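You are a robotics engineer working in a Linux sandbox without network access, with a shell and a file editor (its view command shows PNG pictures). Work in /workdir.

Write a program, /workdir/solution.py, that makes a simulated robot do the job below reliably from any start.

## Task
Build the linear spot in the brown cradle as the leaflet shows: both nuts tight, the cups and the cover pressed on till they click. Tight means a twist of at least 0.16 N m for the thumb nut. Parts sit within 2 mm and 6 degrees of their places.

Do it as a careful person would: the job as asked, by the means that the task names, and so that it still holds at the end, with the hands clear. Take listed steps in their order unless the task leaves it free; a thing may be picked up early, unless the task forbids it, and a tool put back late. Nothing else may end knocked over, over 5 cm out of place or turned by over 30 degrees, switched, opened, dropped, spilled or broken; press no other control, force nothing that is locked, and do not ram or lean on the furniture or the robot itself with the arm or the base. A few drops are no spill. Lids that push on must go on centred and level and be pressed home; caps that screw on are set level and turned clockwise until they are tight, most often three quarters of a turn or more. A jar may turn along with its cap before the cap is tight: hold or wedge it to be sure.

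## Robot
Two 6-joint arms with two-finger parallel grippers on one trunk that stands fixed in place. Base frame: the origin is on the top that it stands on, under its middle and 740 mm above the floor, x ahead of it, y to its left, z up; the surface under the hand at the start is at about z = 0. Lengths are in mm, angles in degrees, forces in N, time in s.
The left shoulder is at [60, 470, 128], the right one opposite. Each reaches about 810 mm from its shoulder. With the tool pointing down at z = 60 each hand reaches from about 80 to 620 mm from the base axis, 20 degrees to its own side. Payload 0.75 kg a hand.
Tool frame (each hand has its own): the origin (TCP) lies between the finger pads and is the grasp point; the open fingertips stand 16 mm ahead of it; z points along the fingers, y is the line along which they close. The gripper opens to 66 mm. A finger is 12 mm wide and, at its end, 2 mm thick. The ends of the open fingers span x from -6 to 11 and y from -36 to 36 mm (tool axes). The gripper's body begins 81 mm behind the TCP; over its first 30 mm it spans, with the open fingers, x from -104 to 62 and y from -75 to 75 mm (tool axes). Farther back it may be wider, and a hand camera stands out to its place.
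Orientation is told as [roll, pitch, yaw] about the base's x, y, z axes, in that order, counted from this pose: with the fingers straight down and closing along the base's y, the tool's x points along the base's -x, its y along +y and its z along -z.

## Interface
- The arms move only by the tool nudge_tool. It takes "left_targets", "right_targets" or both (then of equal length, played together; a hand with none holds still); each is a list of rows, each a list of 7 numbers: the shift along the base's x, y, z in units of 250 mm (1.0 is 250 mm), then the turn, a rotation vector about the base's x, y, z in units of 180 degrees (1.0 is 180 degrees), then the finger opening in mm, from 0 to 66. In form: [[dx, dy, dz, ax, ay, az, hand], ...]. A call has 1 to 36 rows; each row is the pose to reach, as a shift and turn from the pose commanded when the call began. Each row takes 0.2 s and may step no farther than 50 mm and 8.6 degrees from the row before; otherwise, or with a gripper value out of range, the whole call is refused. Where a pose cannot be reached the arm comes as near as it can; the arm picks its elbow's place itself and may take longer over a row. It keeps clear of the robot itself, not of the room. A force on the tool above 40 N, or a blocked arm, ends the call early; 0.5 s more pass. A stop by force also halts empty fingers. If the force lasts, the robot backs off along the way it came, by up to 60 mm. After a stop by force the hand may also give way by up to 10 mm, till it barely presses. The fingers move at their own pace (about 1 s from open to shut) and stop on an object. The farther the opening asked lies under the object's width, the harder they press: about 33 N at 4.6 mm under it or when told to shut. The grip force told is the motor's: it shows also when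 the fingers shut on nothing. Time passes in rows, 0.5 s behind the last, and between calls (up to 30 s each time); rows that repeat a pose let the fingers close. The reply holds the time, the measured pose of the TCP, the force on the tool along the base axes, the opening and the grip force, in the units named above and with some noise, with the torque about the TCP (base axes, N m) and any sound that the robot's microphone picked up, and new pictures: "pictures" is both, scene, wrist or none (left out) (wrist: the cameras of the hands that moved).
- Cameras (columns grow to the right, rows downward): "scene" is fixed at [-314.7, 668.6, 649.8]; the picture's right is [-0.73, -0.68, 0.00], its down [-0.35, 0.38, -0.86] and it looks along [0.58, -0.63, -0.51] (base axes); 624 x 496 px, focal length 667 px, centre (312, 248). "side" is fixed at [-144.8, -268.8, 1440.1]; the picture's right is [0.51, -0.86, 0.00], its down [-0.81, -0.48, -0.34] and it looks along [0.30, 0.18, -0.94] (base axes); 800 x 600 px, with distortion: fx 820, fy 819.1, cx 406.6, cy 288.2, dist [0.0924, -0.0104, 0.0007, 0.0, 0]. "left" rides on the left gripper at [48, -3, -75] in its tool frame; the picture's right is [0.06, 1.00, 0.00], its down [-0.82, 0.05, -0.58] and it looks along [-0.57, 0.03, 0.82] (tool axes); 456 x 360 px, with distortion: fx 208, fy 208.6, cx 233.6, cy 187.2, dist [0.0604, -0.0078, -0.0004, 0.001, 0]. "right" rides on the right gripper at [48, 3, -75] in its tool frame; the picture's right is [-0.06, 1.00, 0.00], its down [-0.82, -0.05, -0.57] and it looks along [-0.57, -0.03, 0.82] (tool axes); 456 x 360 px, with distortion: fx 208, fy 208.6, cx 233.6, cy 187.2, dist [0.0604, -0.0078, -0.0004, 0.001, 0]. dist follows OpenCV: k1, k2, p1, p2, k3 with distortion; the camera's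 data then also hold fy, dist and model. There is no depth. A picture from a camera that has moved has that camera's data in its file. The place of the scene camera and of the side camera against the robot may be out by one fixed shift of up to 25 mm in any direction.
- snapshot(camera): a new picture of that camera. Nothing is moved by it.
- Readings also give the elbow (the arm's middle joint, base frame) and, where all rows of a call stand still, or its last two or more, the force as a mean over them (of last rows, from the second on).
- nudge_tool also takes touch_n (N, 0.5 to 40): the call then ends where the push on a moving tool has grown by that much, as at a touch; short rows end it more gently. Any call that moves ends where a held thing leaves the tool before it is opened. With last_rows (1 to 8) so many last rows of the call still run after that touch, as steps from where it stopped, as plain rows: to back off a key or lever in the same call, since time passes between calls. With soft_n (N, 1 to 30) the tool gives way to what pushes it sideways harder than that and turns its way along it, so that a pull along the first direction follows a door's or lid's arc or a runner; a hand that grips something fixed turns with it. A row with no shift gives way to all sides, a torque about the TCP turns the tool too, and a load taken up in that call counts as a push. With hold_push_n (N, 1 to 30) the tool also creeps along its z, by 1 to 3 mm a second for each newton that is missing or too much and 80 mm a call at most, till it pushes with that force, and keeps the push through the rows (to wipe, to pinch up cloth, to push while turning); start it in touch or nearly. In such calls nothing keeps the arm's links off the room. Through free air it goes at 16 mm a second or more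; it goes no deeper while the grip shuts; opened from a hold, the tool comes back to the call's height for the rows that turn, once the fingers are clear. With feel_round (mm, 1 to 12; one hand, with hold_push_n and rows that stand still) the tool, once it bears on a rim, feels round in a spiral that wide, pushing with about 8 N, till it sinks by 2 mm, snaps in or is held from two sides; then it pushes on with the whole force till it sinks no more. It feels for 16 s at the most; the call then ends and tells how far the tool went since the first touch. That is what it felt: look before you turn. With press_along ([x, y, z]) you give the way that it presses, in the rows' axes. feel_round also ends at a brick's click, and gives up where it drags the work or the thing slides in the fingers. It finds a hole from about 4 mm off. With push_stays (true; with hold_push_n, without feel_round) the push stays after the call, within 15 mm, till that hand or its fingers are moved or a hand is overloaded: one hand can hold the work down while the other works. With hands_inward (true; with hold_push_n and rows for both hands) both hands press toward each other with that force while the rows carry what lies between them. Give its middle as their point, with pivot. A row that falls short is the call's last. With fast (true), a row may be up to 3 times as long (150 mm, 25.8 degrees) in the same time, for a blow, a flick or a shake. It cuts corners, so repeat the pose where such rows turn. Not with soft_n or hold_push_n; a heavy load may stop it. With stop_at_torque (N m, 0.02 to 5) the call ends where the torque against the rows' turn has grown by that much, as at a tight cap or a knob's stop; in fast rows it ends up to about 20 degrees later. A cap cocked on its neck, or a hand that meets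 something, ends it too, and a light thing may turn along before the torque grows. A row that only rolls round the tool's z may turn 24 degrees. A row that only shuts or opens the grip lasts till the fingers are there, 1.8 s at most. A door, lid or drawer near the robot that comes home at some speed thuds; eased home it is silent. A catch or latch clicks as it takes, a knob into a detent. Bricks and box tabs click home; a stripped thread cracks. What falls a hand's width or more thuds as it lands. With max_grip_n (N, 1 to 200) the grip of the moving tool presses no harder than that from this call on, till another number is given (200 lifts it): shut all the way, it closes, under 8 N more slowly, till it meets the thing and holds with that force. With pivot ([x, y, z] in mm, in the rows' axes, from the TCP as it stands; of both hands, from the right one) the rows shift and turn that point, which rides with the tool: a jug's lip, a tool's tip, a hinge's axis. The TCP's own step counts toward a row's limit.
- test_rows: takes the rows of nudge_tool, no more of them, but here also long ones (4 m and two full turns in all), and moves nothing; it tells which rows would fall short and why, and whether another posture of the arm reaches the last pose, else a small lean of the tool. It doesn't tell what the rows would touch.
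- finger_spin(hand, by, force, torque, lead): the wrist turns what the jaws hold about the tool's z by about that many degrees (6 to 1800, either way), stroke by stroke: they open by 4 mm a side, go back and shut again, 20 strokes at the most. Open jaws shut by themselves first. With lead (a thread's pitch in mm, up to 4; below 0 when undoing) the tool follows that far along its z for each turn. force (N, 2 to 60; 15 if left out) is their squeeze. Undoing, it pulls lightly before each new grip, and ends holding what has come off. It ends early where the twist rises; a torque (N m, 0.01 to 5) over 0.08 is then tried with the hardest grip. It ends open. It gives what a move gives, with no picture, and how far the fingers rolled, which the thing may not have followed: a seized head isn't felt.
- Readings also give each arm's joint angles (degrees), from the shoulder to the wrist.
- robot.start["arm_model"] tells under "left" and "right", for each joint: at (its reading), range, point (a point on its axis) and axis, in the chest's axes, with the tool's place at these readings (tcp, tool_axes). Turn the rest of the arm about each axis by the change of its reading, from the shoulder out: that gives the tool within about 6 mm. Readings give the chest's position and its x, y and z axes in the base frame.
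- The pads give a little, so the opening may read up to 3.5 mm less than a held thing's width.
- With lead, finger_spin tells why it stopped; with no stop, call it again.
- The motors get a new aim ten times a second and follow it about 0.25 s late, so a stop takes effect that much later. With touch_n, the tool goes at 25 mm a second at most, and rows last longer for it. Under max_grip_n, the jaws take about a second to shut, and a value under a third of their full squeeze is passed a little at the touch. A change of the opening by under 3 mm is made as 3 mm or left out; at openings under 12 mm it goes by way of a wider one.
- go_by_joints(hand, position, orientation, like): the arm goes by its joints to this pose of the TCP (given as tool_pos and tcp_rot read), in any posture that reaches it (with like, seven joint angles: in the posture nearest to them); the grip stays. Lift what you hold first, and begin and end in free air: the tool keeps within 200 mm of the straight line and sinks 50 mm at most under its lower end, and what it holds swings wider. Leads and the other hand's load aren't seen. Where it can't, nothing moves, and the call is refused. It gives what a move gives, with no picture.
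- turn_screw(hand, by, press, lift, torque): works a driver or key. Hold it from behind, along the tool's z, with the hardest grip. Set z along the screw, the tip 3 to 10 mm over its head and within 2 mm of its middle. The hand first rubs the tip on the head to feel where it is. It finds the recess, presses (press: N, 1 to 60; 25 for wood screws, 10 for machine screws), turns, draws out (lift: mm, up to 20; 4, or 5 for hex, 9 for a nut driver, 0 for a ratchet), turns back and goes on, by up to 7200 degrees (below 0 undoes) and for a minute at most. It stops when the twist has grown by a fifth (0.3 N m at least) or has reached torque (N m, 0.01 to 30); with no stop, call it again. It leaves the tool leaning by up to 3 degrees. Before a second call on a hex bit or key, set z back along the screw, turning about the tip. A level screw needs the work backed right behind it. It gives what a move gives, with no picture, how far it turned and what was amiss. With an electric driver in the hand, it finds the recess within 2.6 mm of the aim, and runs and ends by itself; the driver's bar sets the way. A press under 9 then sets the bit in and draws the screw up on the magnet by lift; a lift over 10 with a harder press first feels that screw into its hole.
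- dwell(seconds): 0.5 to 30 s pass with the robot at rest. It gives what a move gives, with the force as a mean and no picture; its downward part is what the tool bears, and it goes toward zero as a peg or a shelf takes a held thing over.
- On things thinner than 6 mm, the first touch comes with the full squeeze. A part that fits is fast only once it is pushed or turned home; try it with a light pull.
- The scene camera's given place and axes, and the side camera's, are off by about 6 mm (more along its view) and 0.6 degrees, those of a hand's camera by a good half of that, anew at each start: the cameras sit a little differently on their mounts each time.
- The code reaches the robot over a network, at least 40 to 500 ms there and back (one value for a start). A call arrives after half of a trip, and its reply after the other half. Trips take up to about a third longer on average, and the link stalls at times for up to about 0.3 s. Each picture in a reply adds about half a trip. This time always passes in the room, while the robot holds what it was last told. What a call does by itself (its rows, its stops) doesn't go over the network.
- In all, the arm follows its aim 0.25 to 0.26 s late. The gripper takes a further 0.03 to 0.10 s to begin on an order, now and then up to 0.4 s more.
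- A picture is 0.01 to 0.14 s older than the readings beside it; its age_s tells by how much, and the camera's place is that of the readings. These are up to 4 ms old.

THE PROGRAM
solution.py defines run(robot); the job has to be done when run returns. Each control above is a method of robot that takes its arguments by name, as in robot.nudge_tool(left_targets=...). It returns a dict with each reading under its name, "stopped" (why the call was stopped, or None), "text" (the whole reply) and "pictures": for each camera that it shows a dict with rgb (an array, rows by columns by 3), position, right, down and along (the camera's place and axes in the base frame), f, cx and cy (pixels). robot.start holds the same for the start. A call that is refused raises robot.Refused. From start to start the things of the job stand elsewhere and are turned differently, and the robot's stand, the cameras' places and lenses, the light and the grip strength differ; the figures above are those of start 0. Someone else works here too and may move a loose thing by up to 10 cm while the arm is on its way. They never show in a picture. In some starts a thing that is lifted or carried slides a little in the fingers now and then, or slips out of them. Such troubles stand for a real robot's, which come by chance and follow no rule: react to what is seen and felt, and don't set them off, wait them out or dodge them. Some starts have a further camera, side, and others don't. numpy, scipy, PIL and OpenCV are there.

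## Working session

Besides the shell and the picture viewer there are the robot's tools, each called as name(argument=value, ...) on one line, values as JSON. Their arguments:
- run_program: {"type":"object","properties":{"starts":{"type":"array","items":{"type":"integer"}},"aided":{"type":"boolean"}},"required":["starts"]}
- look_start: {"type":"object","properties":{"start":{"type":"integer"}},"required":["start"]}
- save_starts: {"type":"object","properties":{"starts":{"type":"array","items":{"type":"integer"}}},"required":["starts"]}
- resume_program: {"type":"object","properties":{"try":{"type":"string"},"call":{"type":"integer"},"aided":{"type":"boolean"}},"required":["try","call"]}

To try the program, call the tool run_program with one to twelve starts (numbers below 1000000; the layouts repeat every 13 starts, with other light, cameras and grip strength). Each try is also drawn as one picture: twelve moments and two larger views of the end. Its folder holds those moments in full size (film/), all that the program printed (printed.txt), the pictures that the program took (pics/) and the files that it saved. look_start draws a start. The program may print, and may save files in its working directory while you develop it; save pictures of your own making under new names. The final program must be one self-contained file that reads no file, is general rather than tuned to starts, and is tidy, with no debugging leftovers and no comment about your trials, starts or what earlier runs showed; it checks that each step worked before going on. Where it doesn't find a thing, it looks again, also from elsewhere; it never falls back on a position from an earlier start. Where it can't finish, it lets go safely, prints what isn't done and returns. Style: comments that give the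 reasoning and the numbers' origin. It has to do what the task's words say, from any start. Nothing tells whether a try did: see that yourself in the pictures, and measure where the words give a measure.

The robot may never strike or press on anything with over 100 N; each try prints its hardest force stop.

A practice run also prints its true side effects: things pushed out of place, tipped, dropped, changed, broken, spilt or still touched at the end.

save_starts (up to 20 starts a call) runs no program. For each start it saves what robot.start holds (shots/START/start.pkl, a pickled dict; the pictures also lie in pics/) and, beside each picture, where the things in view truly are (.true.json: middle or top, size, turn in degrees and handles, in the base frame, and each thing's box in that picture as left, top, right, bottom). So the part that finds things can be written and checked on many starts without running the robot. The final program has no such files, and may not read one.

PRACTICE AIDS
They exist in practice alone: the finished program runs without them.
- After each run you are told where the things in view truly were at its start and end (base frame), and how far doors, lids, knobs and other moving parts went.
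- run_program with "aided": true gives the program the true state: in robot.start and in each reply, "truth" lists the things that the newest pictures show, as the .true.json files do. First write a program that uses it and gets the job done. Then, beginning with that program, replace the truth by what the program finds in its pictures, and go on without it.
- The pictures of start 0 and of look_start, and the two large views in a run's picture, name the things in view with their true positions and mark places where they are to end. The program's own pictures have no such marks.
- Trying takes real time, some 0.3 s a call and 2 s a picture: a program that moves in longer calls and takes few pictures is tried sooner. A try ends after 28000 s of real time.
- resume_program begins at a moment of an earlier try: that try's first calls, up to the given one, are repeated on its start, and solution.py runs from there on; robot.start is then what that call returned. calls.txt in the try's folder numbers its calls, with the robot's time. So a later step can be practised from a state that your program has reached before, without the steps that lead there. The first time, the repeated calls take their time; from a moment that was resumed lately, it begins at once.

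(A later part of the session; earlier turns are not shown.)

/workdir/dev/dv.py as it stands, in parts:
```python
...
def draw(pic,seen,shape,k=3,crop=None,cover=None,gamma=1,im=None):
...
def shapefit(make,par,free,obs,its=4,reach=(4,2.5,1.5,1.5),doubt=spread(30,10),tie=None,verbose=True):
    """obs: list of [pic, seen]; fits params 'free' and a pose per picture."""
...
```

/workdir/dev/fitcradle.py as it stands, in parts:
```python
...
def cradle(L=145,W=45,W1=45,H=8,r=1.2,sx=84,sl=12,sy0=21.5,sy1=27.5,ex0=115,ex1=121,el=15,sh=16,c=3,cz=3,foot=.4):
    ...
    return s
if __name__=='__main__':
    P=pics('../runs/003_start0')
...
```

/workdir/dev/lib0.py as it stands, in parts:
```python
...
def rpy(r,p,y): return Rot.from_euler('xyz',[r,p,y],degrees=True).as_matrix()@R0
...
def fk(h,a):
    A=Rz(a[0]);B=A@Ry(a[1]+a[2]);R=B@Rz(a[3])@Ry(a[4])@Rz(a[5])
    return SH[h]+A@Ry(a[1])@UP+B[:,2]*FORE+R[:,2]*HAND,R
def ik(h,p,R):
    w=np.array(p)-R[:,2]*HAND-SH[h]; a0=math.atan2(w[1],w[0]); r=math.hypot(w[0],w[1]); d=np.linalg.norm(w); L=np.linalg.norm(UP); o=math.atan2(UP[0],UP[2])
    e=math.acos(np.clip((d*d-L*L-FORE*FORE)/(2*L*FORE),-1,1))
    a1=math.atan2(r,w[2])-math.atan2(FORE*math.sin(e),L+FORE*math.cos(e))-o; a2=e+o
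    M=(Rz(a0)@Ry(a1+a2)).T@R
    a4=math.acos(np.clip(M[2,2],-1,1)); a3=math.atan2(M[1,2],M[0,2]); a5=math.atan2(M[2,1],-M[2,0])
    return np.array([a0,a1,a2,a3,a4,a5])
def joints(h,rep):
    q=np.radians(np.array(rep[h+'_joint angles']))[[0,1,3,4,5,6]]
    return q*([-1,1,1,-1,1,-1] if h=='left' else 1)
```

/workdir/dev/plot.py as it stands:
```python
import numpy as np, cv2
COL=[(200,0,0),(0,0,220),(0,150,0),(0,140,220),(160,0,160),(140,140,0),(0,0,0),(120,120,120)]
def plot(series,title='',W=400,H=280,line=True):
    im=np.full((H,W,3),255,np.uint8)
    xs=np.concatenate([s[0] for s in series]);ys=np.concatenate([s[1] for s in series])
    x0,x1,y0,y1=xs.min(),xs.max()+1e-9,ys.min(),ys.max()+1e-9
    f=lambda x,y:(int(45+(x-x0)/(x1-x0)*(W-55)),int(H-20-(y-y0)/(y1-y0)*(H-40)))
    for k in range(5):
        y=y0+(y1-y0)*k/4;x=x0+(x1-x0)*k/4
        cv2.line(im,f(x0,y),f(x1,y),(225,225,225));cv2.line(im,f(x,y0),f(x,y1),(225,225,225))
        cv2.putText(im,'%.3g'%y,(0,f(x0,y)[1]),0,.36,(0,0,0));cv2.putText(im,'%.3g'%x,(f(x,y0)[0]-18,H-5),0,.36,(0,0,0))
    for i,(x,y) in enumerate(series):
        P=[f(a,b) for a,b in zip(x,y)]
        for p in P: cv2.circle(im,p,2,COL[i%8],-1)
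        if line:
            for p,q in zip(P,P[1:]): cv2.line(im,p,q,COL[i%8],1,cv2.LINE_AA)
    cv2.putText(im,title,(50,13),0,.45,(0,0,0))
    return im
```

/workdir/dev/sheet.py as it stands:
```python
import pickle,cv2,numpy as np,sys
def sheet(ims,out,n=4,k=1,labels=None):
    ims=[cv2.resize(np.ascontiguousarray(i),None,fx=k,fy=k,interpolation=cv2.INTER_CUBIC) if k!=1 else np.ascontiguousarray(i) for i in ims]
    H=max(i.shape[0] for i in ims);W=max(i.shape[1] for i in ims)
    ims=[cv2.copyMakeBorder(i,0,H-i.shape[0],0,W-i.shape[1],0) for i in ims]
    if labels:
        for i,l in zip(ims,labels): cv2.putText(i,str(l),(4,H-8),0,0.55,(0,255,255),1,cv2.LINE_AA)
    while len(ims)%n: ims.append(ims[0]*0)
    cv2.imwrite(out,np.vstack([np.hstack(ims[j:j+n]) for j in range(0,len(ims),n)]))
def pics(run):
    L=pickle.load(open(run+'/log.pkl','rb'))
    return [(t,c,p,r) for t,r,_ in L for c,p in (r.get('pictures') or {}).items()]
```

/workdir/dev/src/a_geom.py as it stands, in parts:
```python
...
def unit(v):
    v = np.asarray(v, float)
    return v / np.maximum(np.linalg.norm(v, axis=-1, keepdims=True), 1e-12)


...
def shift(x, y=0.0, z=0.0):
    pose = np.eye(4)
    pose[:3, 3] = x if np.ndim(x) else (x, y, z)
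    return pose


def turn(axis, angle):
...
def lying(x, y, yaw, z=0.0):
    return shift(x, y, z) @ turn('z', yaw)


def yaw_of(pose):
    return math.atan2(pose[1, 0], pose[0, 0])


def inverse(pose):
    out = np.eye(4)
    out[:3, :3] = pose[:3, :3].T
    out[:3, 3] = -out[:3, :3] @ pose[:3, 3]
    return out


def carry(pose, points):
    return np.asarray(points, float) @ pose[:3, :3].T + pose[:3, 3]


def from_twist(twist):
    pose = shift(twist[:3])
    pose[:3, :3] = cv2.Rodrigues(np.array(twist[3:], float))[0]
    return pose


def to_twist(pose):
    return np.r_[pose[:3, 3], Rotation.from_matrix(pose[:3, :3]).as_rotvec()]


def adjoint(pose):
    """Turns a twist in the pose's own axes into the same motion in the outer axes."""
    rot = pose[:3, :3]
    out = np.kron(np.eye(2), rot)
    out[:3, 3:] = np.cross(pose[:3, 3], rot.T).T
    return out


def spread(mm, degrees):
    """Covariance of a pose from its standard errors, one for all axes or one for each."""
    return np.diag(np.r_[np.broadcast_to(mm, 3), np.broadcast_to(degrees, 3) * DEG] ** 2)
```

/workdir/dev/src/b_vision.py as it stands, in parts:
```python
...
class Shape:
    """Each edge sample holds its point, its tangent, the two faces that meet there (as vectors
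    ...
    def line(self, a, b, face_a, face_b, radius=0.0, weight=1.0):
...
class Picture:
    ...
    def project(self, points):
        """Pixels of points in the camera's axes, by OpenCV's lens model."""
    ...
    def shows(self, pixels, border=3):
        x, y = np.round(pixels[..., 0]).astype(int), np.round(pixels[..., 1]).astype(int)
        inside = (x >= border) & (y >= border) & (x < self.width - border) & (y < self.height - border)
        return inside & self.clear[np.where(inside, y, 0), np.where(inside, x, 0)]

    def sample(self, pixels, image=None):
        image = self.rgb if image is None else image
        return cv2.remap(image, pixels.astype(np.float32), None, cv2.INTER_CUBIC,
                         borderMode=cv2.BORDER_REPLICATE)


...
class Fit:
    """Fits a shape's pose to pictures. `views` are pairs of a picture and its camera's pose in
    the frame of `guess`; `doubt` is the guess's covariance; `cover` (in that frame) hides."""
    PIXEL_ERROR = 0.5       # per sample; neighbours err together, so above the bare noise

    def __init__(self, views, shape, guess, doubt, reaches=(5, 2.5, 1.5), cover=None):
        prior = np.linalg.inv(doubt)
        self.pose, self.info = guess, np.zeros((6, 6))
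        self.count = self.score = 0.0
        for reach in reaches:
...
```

View /workdir/dev/v/a.png

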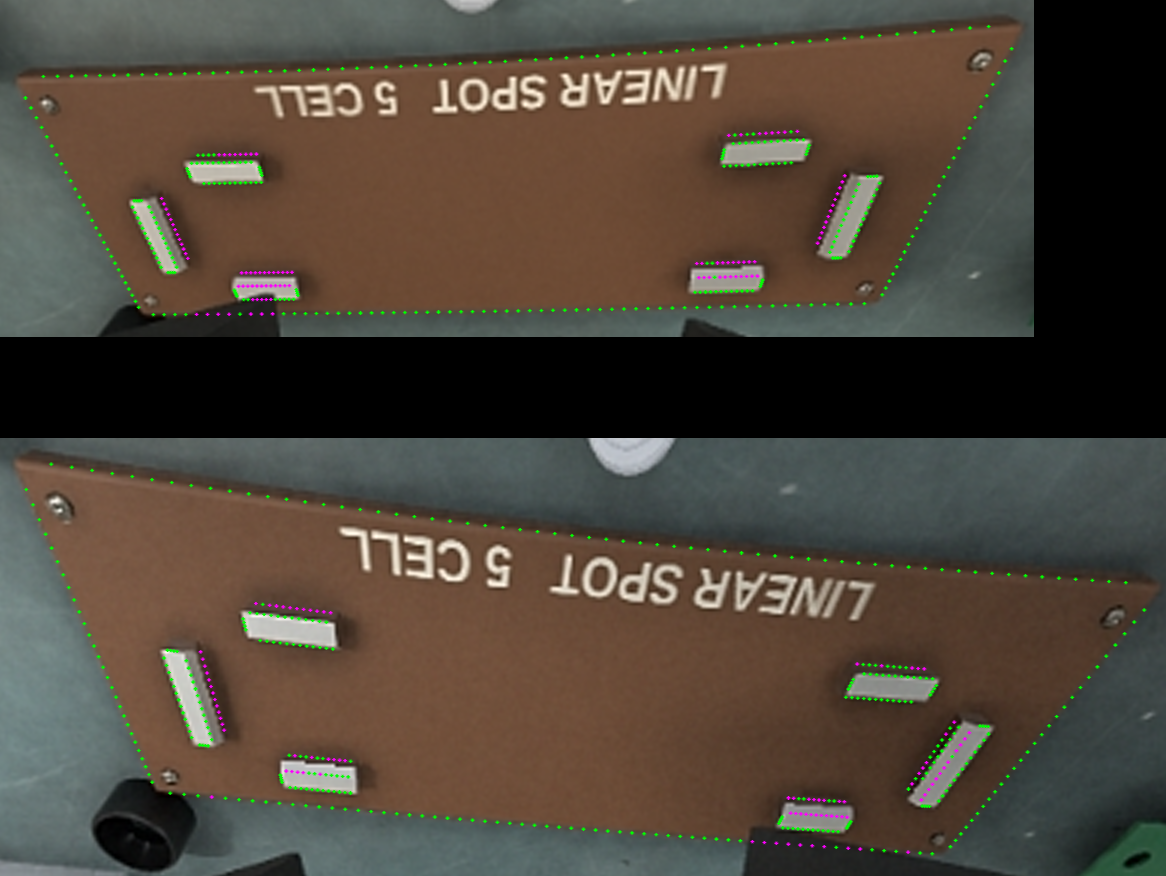

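```bash
cd /workdir/dev; cat > cal1.py <<'E'
from dv import *
from fitcradle import cradle
import copy
def fingermask(pic):
    g=cv2.GaussianBlur(pic.rgb,(0,0),1)
    dark=(g.max(2)<75)&(g.max(2)-g.min(2)<14)
    reg=np.zeros(dark.shape,np.uint8)
    cv2.fillPoly(reg,[np.array([(0,165),(165,120),(200,160),(130,360),(0,360)]),np.array([(456,165),(305,120),(275,160),(335,360),(456,360)])],1)
    pic.clear=cv2.dilate(cv2.morphologyEx((dark&(reg>0)).astype(np.uint8),cv2.MORPH_OPEN,np.ones((3,3))),np.ones((7,7)))==0
def brown(pic):
    g=cv2.GaussianBlur(pic.rgb,(0,0),.8)+5
    m=np.clip((np.log(g[...,0]/g[...,1])-.12)/.15,0,1)*np.clip((g[...,1]/g[...,2]-.9)*10,0,1)*(g[...,1]/g[...,2]<1.9)
    return m.astype(np.float32)
def coarse(pic,seen,sh,R=45):
    m=brown(pic);q=copy.copy(pic);q.rgb=np.repeat(cv2.GaussianBlur(m,(0,0),1.)[...,None],3,2)*200
    gx,gy=np.meshgrid(np.arange(-157,158,6.),np.arange(-52,63,4.));G=np.c_[gx.ravel(),gy.ravel(),np.full(gx.size,8)]
    ins=(abs(G[:,0])<145)&(G[:,1]>-40)&(G[:,1]<50)
    best=[]
    for yaw in np.arange(-9,10,3):
      for dx in np.arange(-R,R+1,5):
        T=np.array([seen@lying(dx,dy,yaw*DEG) for dy in np.arange(-R,R+1,5)])
        px=pic.project(np.einsum('nij,pj->npi',T[:,:3,:3],G)+T[:,None,:3,3]);ok=pic.shows(px)
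        v=m[np.where(ok,px[...,1],0).astype(int),np.where(ok,px[...,0],0).astype(int)]
        sc=(((v-.5)*np.where(ins,1,-1))*ok).sum(1);best.append((sc.max(),T[sc.argmax()]))
    seen=max(best,key=lambda x:x[0])[1]
    plate=Shape().box(-145,145,-40,50,0,8,foot=1)
    seen=Fit([(q,np.eye(4))],plate,seen,spread(15,4),(14,8,4)).pose
    return Fit([(pic,np.eye(4))],sh,seen,spread(15,4),(6,4,2.5,1.5))
def load(run):
    V=[]
    for t,c,p,r in pics(run):
        if t in('cal',):
            pic=Picture(p);fingermask(pic);pic.hand=c;pic.rep={k:v for k,v in r.items() if k not in('pictures','text','truth')};V.append(pic)
    return V
if __name__=='__main__':
    par=pickle.load(open('cr.pkl','rb'));par.update(W=40,W1=50);sh=cradle(**par)
    out={}
    for s,C in((0,lying(335,-18,90*DEG)),(5,lying(335,-40,90*DEG)),(7,lying(335,0,90*DEG))):
        V=load(f'../runs/006_start{s}')
        d=pickle.load(open(f'../shots/{s}/start.pkl','rb'))
        F=[coarse(p,inverse(p.pose)@C,sh) for p in V]
        print(s,[round(f.score,2) for f in F])
        out[s]=[(p,f) for p,f in zip(V,F)]
        print(np.round(np.median([to_twist(p.pose@f.pose)*[1,1,1,57.3,57.3,57.3] for p,f in out[s]],0),1))
    pickle.dump({s:[f.pose for p,f in v] for s,v in out.items()},open('cal1.pkl','wb'))
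E
time python3 cal1.py
```

```text
0 [np.float64(0.66), np.float64(0.67), np.float64(0.93), np.float64(0.96), np.float64(0.62), np.float64(0.89), np.float64(0.94), np.float64(0.85), np.float64(0.95), np.float64(0.96), np.float64(0.83), np.float64(0.97), np.float64(0.66), np.float64(0.67), np.float64(0.87), np.float64(0.94), np.float64(0.77), np.float64(0.94), np.float64(0.9), np.float64(0.78), np.float64(0.84), np.float64(0.96), np.float64(0.67), np.float64(0.59), np.float64(0.79), np.float64(0.85), np.float64(0.75), np.float64(0.85), np.float64(0.87), np.float64(0.48), np.float64(0.97), np.float64(0.52), np.float64(0.92), np.float64(0.52), np.float64(0.83), np.float64(0.58), np.float64(0.72), np.float64(0.95), np.float64(0.83), np.float64(0.97), np.float64(0.67), np.float64(0.76), np.float64(0.77), np.float64(0.97), np.float64(0.58), np.float64(0.89), np.float64(0.79), np.float64(0.24), np.float64(0.77), np.float64(0.83), np.float64(0.69), np.float64(0.72), np.float64(0.61), np.float64(0.8), np.float64(0.79), np.float64(0.46), np.float64(0.65), np.float64(0.81), np.float64(0.53), np.float64(0.87), np.float64(0.85), np.float64(0.96), np.float64(0.73), np.float64(0.86), np.float64(0.67), np.float64(0.84), np.float64(0.69), np.float64(0.92), np.float64(0.9), np.float64(0.93), np.float64(0.71), np.float64(0.64)]
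[ 3.293e+02 -6.100e+00  9.000e-01 -2.000e-01 -2.500e+00  8.650e+01]
5 [np.float64(0.5), np.float64(0.35), np.float64(0.59), np.float64(0.9), np.float64(0.26), np.float64(0.63), np.float64(0.53), np.float64(0.38), np.float64(0.77), np.float64(0.79), np.float64(0.43), np.float64(0.55), np.float64(0.49), np.float64(0.39), np.float64(0.45), np.float64(0.37), np.float64(0.91), np.float64(0.29), np.float64(0.83), np.float64(0.55), np.float64(0.82), np.float64(0.71), np.float64(0.33), np.float64(0.92), np.float64(0.92), np.float64(0.35), np.float64(0.4), np.float64(0.89), np.float64(0.7), np.float64(0.45), np.float64(0.36), np.float64(0.89), np.float64(0.87), np.float64(0.55), np.float64(0.77), np.float64(0.79), np.float64(0.86), np.float64(0.77), np.float64(0.79), np.float64(0.48), np.float64(0.83), np.float64(0.87), np.float64(0.57), np.float64(0.56), np.float64(0.61), np.float64(0.9), np.float64(0.92), np.float64(0.48), np.float64(0.78), np.float64(0.72), np.float64(0.68), np.float64(0.7), np.float64(0.68), np.float64(0.59), np.float64(0.9), np.float64(0.78), np.float64(0.82), np.float64(0.95), np.float64(0.6), np.float64(0.82), np.float64(0.36), np.float64(0.75), np.float64(0.75), np.float64(0.86), np.float64(0.37), np.float64(0.87), np.float64(0.73), np.float64(0.56), np.float64(0.86), np.float64(0.73), np.float64(0.84), np.float64(0.71)]
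[391.6 -54.3  -4.1  -1.9  -1.1  92.4]
7 [np.float64(0.81), np.float64(0.63), np.float64(0.26), np.float64(0.53), np.float64(0.61), np.float64(0.63), np.float64(0.66), np.float64(0.46), np.float64(0.53), np.float64(0.47), np.float64(0.41), np.float64(0.53), np.float64(0.56), np.float64(0.82), np.float64(0.49), np.float64(0.72), np.float64(0.81), np.float64(0.59), np.float64(0.38), np.float64(0.87), np.float64(0.73), np.float64(0.63), np.float64(0.85), np.float64(0.75), np.float64(0.43), np.float64(0.56), np.float64(0.62), np.float64(0.81), np.float64(0.77), np.float64(0.84), np.float64(0.58), np.float64(0.62), np.float64(0.83), np.float64(0.71), np.float64(0.65), np.float64(0.72), np.float64(0.67), np.float64(0.76), np.float64(0.45), np.float64(0.88), np.float64(0.87), np.float64(0.96), np.float64(0.67), np.float64(0.93), np.float64(0.77), np.float64(0.96), np.float64(0.5), np.float64(0.77), np.float64(0.51), np.float64(0.57), np.float64(0.86), np.float64(0.66), np.float64(0.5), np.float64(0.93), np.float64(0.86), np.float64(0.96), np.float64(0.54), np.float64(0.93), np.float64(0.41), np.float64(0.93), np.float64(0.58), np.float64(0.89), np.float64(0.51), np.float64(0.63), np.float64(0.4), np.float64(0.88), np.float64(0.95), np.float64(0.64), np.float64(0.85), np.float64(0.89), np.float64(0.75), np.float64(0.79)]
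[384.2  40.3 -11.2  -0.9  -2.1  92.4]
real	2m45.746s
user	2m45.067s
sys	0m0.508s
```

```bash
cd /workdir/dev; cat > cal2.py <<'E'
from cal1 import *
from scipy.optimize import least_squares
np.set_printoptions(suppress=True,linewidth=170,precision=2)
SH={'left':np.array([60,470,128.]),'right':np.array([60,-470,128.])}
def frames(h,a,extra=None):
    T=shift(SH[h]);F=[]
    links=[('z',(0,0,0)),('y',(0,0,0)),('y',(59.55,0,300)),('z',(0,0,200)),('y',(0,0,100)),('z',(0,0,104.7))]
    # elbow angle a2 is relative to a1 frame
    for j,(ax,off) in enumerate(links):
        T=T@shift(np.array(off,float))
        if extra is not None:T=T@extra[j]
        T=T@turn(ax,a[j]);F.append(T)
    return F,T@shift(0,0,95.05)
MASS=[(0.8,1,(20,0,205)),(.32,2,(0,0,105)),(.41,3,(0,0,51)),(.115,4,(0,0,47)),(.65,5,(-10,0,-20))]
def grav(h,a):
    F,_=frames(h,a);tau=np.zeros(6)
    for j in range(6):
        ax=F[j][:3,2 if j in(0,3,5) else 1]
        for m,k,c in MASS:
            if k>=j:tau[j]+=np.cross((carry(F[k],c)-F[j][:3,3])/1000,[0,0,-9.81*m])@ax
    return tau
def prep(p,prev=None):
    h=p.hand;r=p.rep
    tool=shift(np.array(r[h+'_tool_pos']));tool[:3,:3]=lib0.rpy(*r[h+'_tcp_rot'])
    p.tool=tool
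def nominal(V):
    M={}
    for h in('left','right'):
        X=[inverse(p.tool)@p.told for p in V if p.hand==h]
        M[h]=X[0]@from_twist(np.mean([to_twist(inverse(X[0])@x) for x in X],0))
        print(h,M[h][:3,3],np.std([to_twist(inverse(M[h])@x) for x in X],0)*[1,1,1,57,57,57])
    return M
def setup(run):
    V=load(run)
    for p in V:prep(p)
    M=nominal(V);prev={}
    for p in V:
        t=p.told@inverse(M[p.hand]);p.a=lib0.ik(p.hand,t[:3,3],t[:3,:3]);p.tau=grav(p.hand,p.a);p.mount=M[p.hand]
        p.dirn=np.sign(p.a-prev.get(p.hand,p.a));prev[p.hand]=p.a
    return V
GROUPS={'off':6,'mount':6,'comp':6,'back':6,'dirn':6,'scale':6,'base':6,'len':4,'sin':12,'cos':12}
def campose(p,P):
    a=p.a+DEG*P['off']
    if 'comp' in P:a=a+DEG*P['comp']*p.tau
    if 'back' in P:a=a+DEG*P['back']*np.tanh(p.tau/.05)
    if 'dirn' in P:a=a+DEG*P['dirn']*p.dirn
    if 'scale' in P:a=a+DEG*P['scale']*p.a
    if 'sin' in P:a=a+DEG*(P['sin'][:6]*np.sin(p.a)+P['sin'][6:]*np.cos(p.a))
    if 'cos' in P:a=a+DEG*(P['cos'][:6]*np.sin(2*p.a)+P['cos'][6:]*np.cos(2*p.a))
    ex=[np.eye(4)]*6
    if 'base' in P:ex[0]=from_twist(P['base']*[1,1,1,DEG,DEG,DEG])
    if 'len' in P:ex[2]=shift(0,P['len'][2],P['len'][0]);ex[4]=shift(P['len'][3],0,P['len'][1])
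    return frames(p.hand,a,ex)[1]@shift(P['mount'][:3])@p.mount@from_twist(np.r_[0,0,0,P['mount'][3:]*DEG])
SD={'off':3,'mount':np.array([4,4,4,.5,.5,.5]),'comp':2,'back':1,'dirn':1,'scale':2,'base':np.array([3,3,3,.5,.5,.5]),'len':3,'sin':1,'cos':1}
def solve(V,groups,C0,q=(.3,.1),x0=None):
    n=sum(GROUPS[g] for g in groups)
    def un(x):
        out={}
        for k,h in enumerate(('left','right')):
            i=3+k*n;out[h]={}
            for g in groups:out[h][g]=x[i:i+GROUPS[g]];i+=GROUPS[g]
        return lying(x[0],x[1],x[2]*DEG),out
    W=[]
    for p in V:
        A=adjoint(inverse(p.seen)@inverse(p.mount))
        W.append(np.linalg.inv(np.linalg.cholesky(np.linalg.inv(p.info+np.eye(6)*1e-4)+A@spread(*q)@A.T)))
    sd=np.concatenate([np.broadcast_to(SD[g],GROUPS[g]) for g in groups]*2)
    def err(x):
        C,P=un(x);return [to_twist(inverse(p.seen)@inverse(campose(p,P[p.hand]))@C) for p in V]
    def res(x):
        r=np.array([w@e for w,e in zip(W,err(x))]);nn=(r**2).sum(1,keepdims=True)
        return np.r_[(r*np.sqrt(np.log1p(nn/20)*20/nn)).ravel(),x[3:]/sd]
    s=least_squares(res,np.r_[C0,np.zeros(2*n)],x_scale='jac',max_nfev=25)
    C,P=un(s.x);E=np.array([adjoint(p.mount@p.seen)@e for p,e in zip(V,err(s.x))])*[1,1,1,57.3,57.3,57.3]
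    return C,P,s.cost*2/len(V),E,un(np.sqrt(np.diag(np.linalg.inv(s.jac.T@s.jac))))[1]
if __name__=='__main__':
    par=pickle.load(open('cr.pkl','rb'));par.update(W=40,W1=50);sh=cradle(**par)
    S=pickle.load(open('cal1.pkl','rb'));out={}
    for s,C0 in((0,(329,-6,88)),(5,(391,-54,92)),(7,(384,40,92))):
        V=setup(f'../runs/006_start{s}')
        for p,x in zip(V,S[s]):
            f=Fit([(p,np.eye(4))],sh,x,spread(15,4),(1.5,));p.seen,p.info,p.score,p.count=f.pose,f.info,f.score,f.count
        for it in range(2):
            G=[p for p in V if p.score>.8 and p.count>80]
            C,P,cost,E,sd=solve(G,['off','mount','comp'],C0,(1.5,.4))
            print(s,len(G),cost,np.median(abs(E),0))
            for p in V:
                f=Fit([(p,np.eye(4))],sh,inverse(campose(p,P[p.hand]))@C,spread(4,1),(6,4,2.5,1.5))
                if f.score>p.score-.03:p.seen,p.info,p.score,p.count=f.pose,f.info,f.score,f.count
        print(C[:2,3],yaw_of(C)/DEG,P)
        out[s]=[(p.seen,p.info,p.score,p.count) for p in V]
    pickle.dump(out,open('cal2.pkl','wb'))
E
time python3 cal2.py
```

```text
left [ 47.67  -2.7  -73.64] [0.48 0.32 0.25 0.03 0.03 0.03]
right [ 47.72   2.57 -75.11] [0.27 0.18 0.22 0.03 0.03 0.03]
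0 38 11.626517704260715 [2.14 1.49 2.52 0.36 0.45 0.22]
0 60 7.0771413308788365 [1.51 1.3  1.73 0.3  0.33 0.13]
[332.22 -14.49] 89.360303966015 {'left': {'off': array([ 1.09,  0.27, -0.86, -3.51, -0.24, -1.85]), 'mount': array([ 6.33, -1.21, -4.41,  0.1 , -0.3 , -0.26]), 'comp': array([-0.  ,  0.  ,  0.19, -0.54, -0.44, -0.25])}, 'right': {'off': array([-0.17, -0.47,  0.93, -1.24,  0.81,  1.96]), 'mount': array([ 0.33, -1.52,  5.3 , -0.34,  0.06,  0.13]), 'comp': array([ 0.  ,  0.06, -0.19,  0.79,  0.83, -0.67])}}
left [ 47.62  -2.53 -73.62] [0.46 0.43 0.3  0.07 0.03 0.04]
right [ 47.63   2.72 -75.07] [0.4  0.22 0.26 0.04 0.06 0.05]
5 21 5.527118751880084 [0.86 1.03 1.48 0.27 0.37 0.1 ]
5 36 4.720512332230188 [0.9  1.26 1.58 0.34 0.31 0.16]
[379.38 -61.33] 89.6835705530642 {'left': {'off': array([ 0.53, -0.6 ,  0.04, -1.04,  1.51,  4.26]), 'mount': array([ 2.68, -3.03, -1.02, -0.34, -0.41, -0.1 ]), 'comp': array([ 0.  ,  0.08, -0.05,  1.17,  1.44, -0.12])}, 'right': {'off': array([-0.67, -0.77,  1.7 ,  1.28,  0.42,  2.07]), 'mount': array([ 4.36, -2.  , -0.61, -0.06,  0.35,  0.35]), 'comp': array([ 0.  ,  0.06, -0.35,  1.31,  0.26, -0.14])}}
left [ 48.57  -3.34 -73.42] [0.71 0.48 0.4  0.03 0.03 0.03]
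right [ 48.16   3.15 -75.36] [0.38 0.35 0.24 0.03 0.03 0.03]
7 23 10.262762970272613 [1.57 1.88 3.23 0.59 0.54 0.14]
7 43 7.539757420561065 [1.32 1.28 1.65 0.41 0.37 0.2 ]
[382.66  39.15] 90.57074842776805 {'left': {'off': array([ 0.87,  1.19, -1.3 , -1.07,  1.36,  1.91]), 'mount': array([ 5.17,  1.37, -3.74, -0.33, -0.07, -0.02]), 'comp': array([-0.  , -0.1 ,  0.08, -0.  , -0.56, -0.02])}, 'right': {'off': array([ 0.96,  0.62, -0.49, -3.82,  0.26,  5.29]), 'mount': array([ 3.75, -1.61, -1.95, -0.34,  0.24,  0.38]), 'comp': array([ 0.  ,  0.01, -0.08,  1.52,  1.71, -0.05])}}
real	0m23.263s
user	0m26.599s
sys	0m0.456s
```

```bash
cd /workdir/dev; cat > t.py <<'E'
from cal2 import *
from plot import plot
V=setup('../runs/006_start7')
ims=[]
for h in('left','right'):
    G=[p for p in V if p.hand==h]
    X=np.array([(inverse(p.tool)@p.told)[:3,3] for p in G])
    # regress: told pos = tool pos + R m + b
    A=np.vstack([np.c_[p.tool[:3,:3],np.eye(3)] for p in G]);b=np.concatenate([p.told[:3,3]-p.tool[:3,3] for p in G])
    x=np.linalg.lstsq(A,b,rcond=None)[0];print(h,x,(A@x-b).reshape(-1,3).std(0))
    e=np.array([lib0.fk(h,lib0.joints(h,p.rep))[0]-p.tool[:3,3] for p in G]);print(e.mean(0),e.std(0))
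    e=np.array([np.degrees(lib0.ik(h,p.tool[:3,3],p.tool[:3,:3])-lib0.joints(h,p.rep)) for p in G]);print(e.mean(0),e.std(0))
E
python3 t.py
```

```text
left [ 48.57  -3.34 -73.42] [0.71 0.48 0.4  0.03 0.03 0.03]
right [ 48.16   3.15 -75.36] [0.38 0.35 0.24 0.03 0.03 0.03]
left [ 47.93  -2.79 -74.75  -1.11   0.19  -1.42] [0.15 0.17 0.16]
[ 0.    0.03 -0.06] [0.24 0.2  0.27]
[-0.   -0.01  0.01  0.01 -0.01 -0.04] [0.04 0.05 0.1  0.06 0.07 0.05]
right [ 47.89   2.83 -74.57  -0.67  -0.19   0.75] [0.16 0.17 0.15]
[ 0.04 -0.06  0.01] [0.23 0.18 0.27]
[ 0.01 -0.    0.01 -0.01 -0.02  0.06] [0.03 0.04 0.05 0.06 0.05 0.06]
```

```bash
cd /workdir/dev; python3 - <<'E'
s=open('cal2.py').read()
s=s.replace("t=p.told@inverse(M[p.hand]);","t=p.told@inverse(M[p.hand]);t[:3,3]=p.tool[:3,3];").replace("        print(h,M[h][:3,3]","        M[h][:3,3]=(48,-3 if h=='left' else 3,-75)\n        #print(h,M[h][:3,3]")
open('cal2.py','w').write(s)
E
cat > t.py <<'E'
from cal2 import *
par=pickle.load(open('cr.pkl','rb'));par.update(W=40,W1=50)
S=pickle.load(open('cal2.pkl','rb'));obs=[]
for s in S:
    V=load(f'../runs/006_start{s}')
    obs+=[[p,x[0],x[2]] for p,x in zip(V,S[s]) if x[2]>.6 and np.linalg.norm(x[0][:3,3])<230]
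print(len(obs))
sc=[o.pop() for o in obs]
par=shapefit(cradle,par,['W','W1','r','sx','sl','sy0','sy1','ex0','ex1','el','sh','c','cz'],obs,reach=(2.5,1.5,1.5))
pickle.dump(par,open('cr.pkl','wb'))
I=np.argsort([np.linalg.norm(o[1][:3,3]) for o in obs])[[0,3,6,10]]
sheet([draw(*obs[i],cradle(**par),2.5,gamma=.7)[:600,100:1000] for i in I],'v/a.png',2)
E
python3 t.py
```

```text
41
rms 0.218 W=39.99(0.07) W1=50.26(0.06) r=6.77(0.25) sx=85.01(0.07) sl=12.13(0.02) sy0=20.39(0.03) sy1=26.60(0.03) ex0=115.44(0.08) ex1=121.56(0.09) el=14.15(0.04) sh=13.24(0.10) c=1.66(0.06) cz=3.38(0.11)
```

View /workdir/dev/v/a.png

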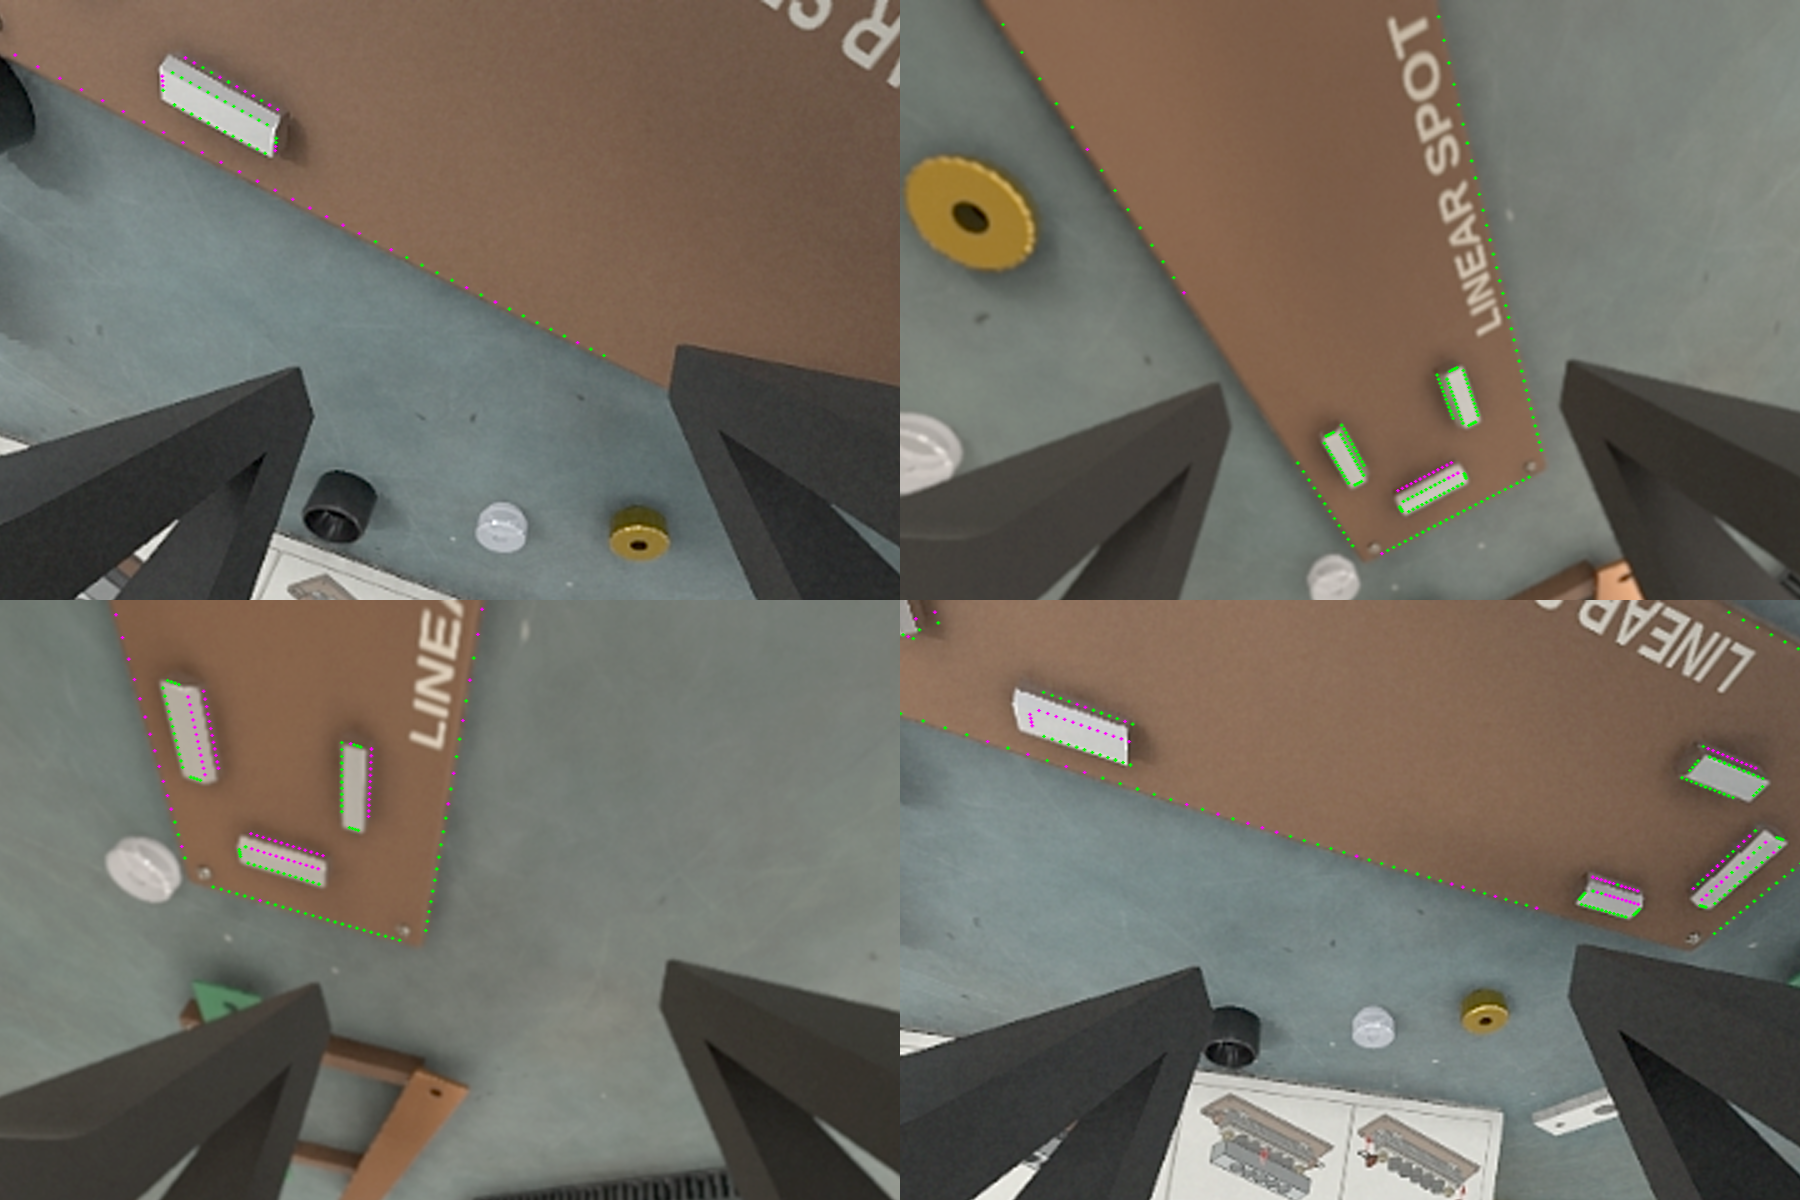

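```bash
cd /workdir/dev; cat >> dv.py <<'E'
def ortho(pic,seen,x0,x1,y0,y1,z,k):
    gx,gy=np.meshgrid(x0+(np.arange(int((x1-x0)*k))+.5)/k,y1-(np.arange(int((y1-y0)*k))+.5)/k)
    L=carry(seen,np.dstack([gx,gy,gx*0+z]));px=pic.project(L)
    return pic.sample(px),pic.shows(px),L
def grid(im,x0,y1,k,step=10):
    im=np.ascontiguousarray(im)
    for x in np.arange(np.ceil(x0/step)*step,x0+im.shape[1]/k,step):
        u=int((x-x0)*k);cv2.line(im,(u,0),(u,8),(0,255,255));cv2.putText(im,'%g'%x,(u-8,20),0,.35,(0,255,255))
    for y in np.arange(np.floor(y1/step)*step,y1-im.shape[0]/k,-step):
        v=int((y1-y)*k);cv2.line(im,(0,v),(8,v),(0,255,255));cv2.putText(im,'%g'%y,(10,v+4),0,.35,(0,255,255))
    return im
E
cat > t.py <<'E'
from cal2 import *
par=pickle.load(open('cr.pkl','rb'));par.update(W=40,W1=50,r=1.2,sh=14,c=2.5,cz=2.5,sx=85,ex0=115.5,ex1=121.5,sy0=20.5,sy1=26.5,sl=12,el=14)
def cr2(**k):
    s=cradle(**k);s.edges=s.edges[s.edges[:,13]>.35];return s
sh=cr2(**par)
S=pickle.load(open('cal2.pkl','rb'));obs=[]
for s in S:
    V=load(f'../runs/006_start{s}')
    for p,x in zip(V,S[s]):
        f=Fit([(p,np.eye(4))],sh,x[0],spread(5,2),(2.5,1.5))
        if f.score>.8 and np.sqrt(np.diag(f.doubt))[:3].max()<.5 and np.linalg.norm(f.pose[:3,3])<270: obs.append([p,f.pose])
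print(len(obs))
k=10;acc=0;W=0
for p,s in obs:
    im,ok,L=ortho(p,s,-85,85,25,55,8,k);w=ok*(abs(unit(L)@s[:3,2])/np.linalg.norm(L,axis=2)*100)**3
    acc=acc+im*w[...,None];W=W+w
im=(acc/W[...,None]).clip(0,255).astype(np.uint8)
g=im[...,2].astype(float)
cv2.imwrite('v/a.png',grid(im[...,::-1],-85,55,k))
from scipy.signal import find_peaks
prof=g[100:165].mean(0);print(np.round(-85+(find_peaks(prof,prominence=15)[0]+.5)/k,1))
E
python3 t.py
```

```text
26
[-64.4 -56.4 -48.  -38.6 -27.6 -11.2  -5.2   8.8  29.   37.   49.8  53.4  59.4  70.9]
```

View /workdir/dev/v/a.png

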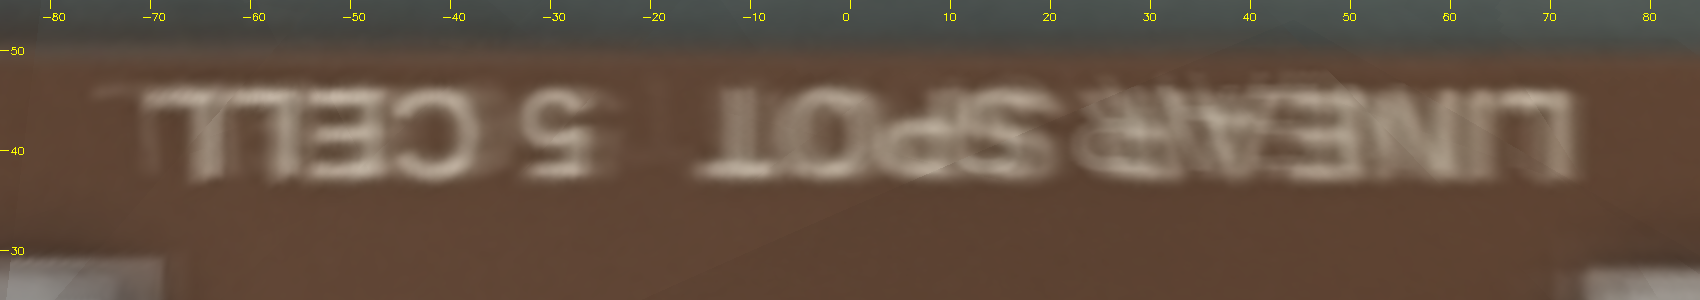

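```bash
cd /workdir/dev; cat >> t.py <<'E'
obs.sort(key=lambda o:np.linalg.norm(o[1][:3,3]))
ims=[]
for p,s in obs[:12]:
    im,ok,L=ortho(p,s,-155,155,-48,58,8,2);ims.append((im.clip(0,255)*ok[...,None]).astype(np.uint8)[...,::-1])
sheet(ims,'v/a.png',3)
E
python3 t.py
```

```text
26
[-64.4 -56.4 -48.  -38.6 -27.6 -11.2  -5.2   8.8  29.   37.   49.8  53.4  59.4  70.9]
```

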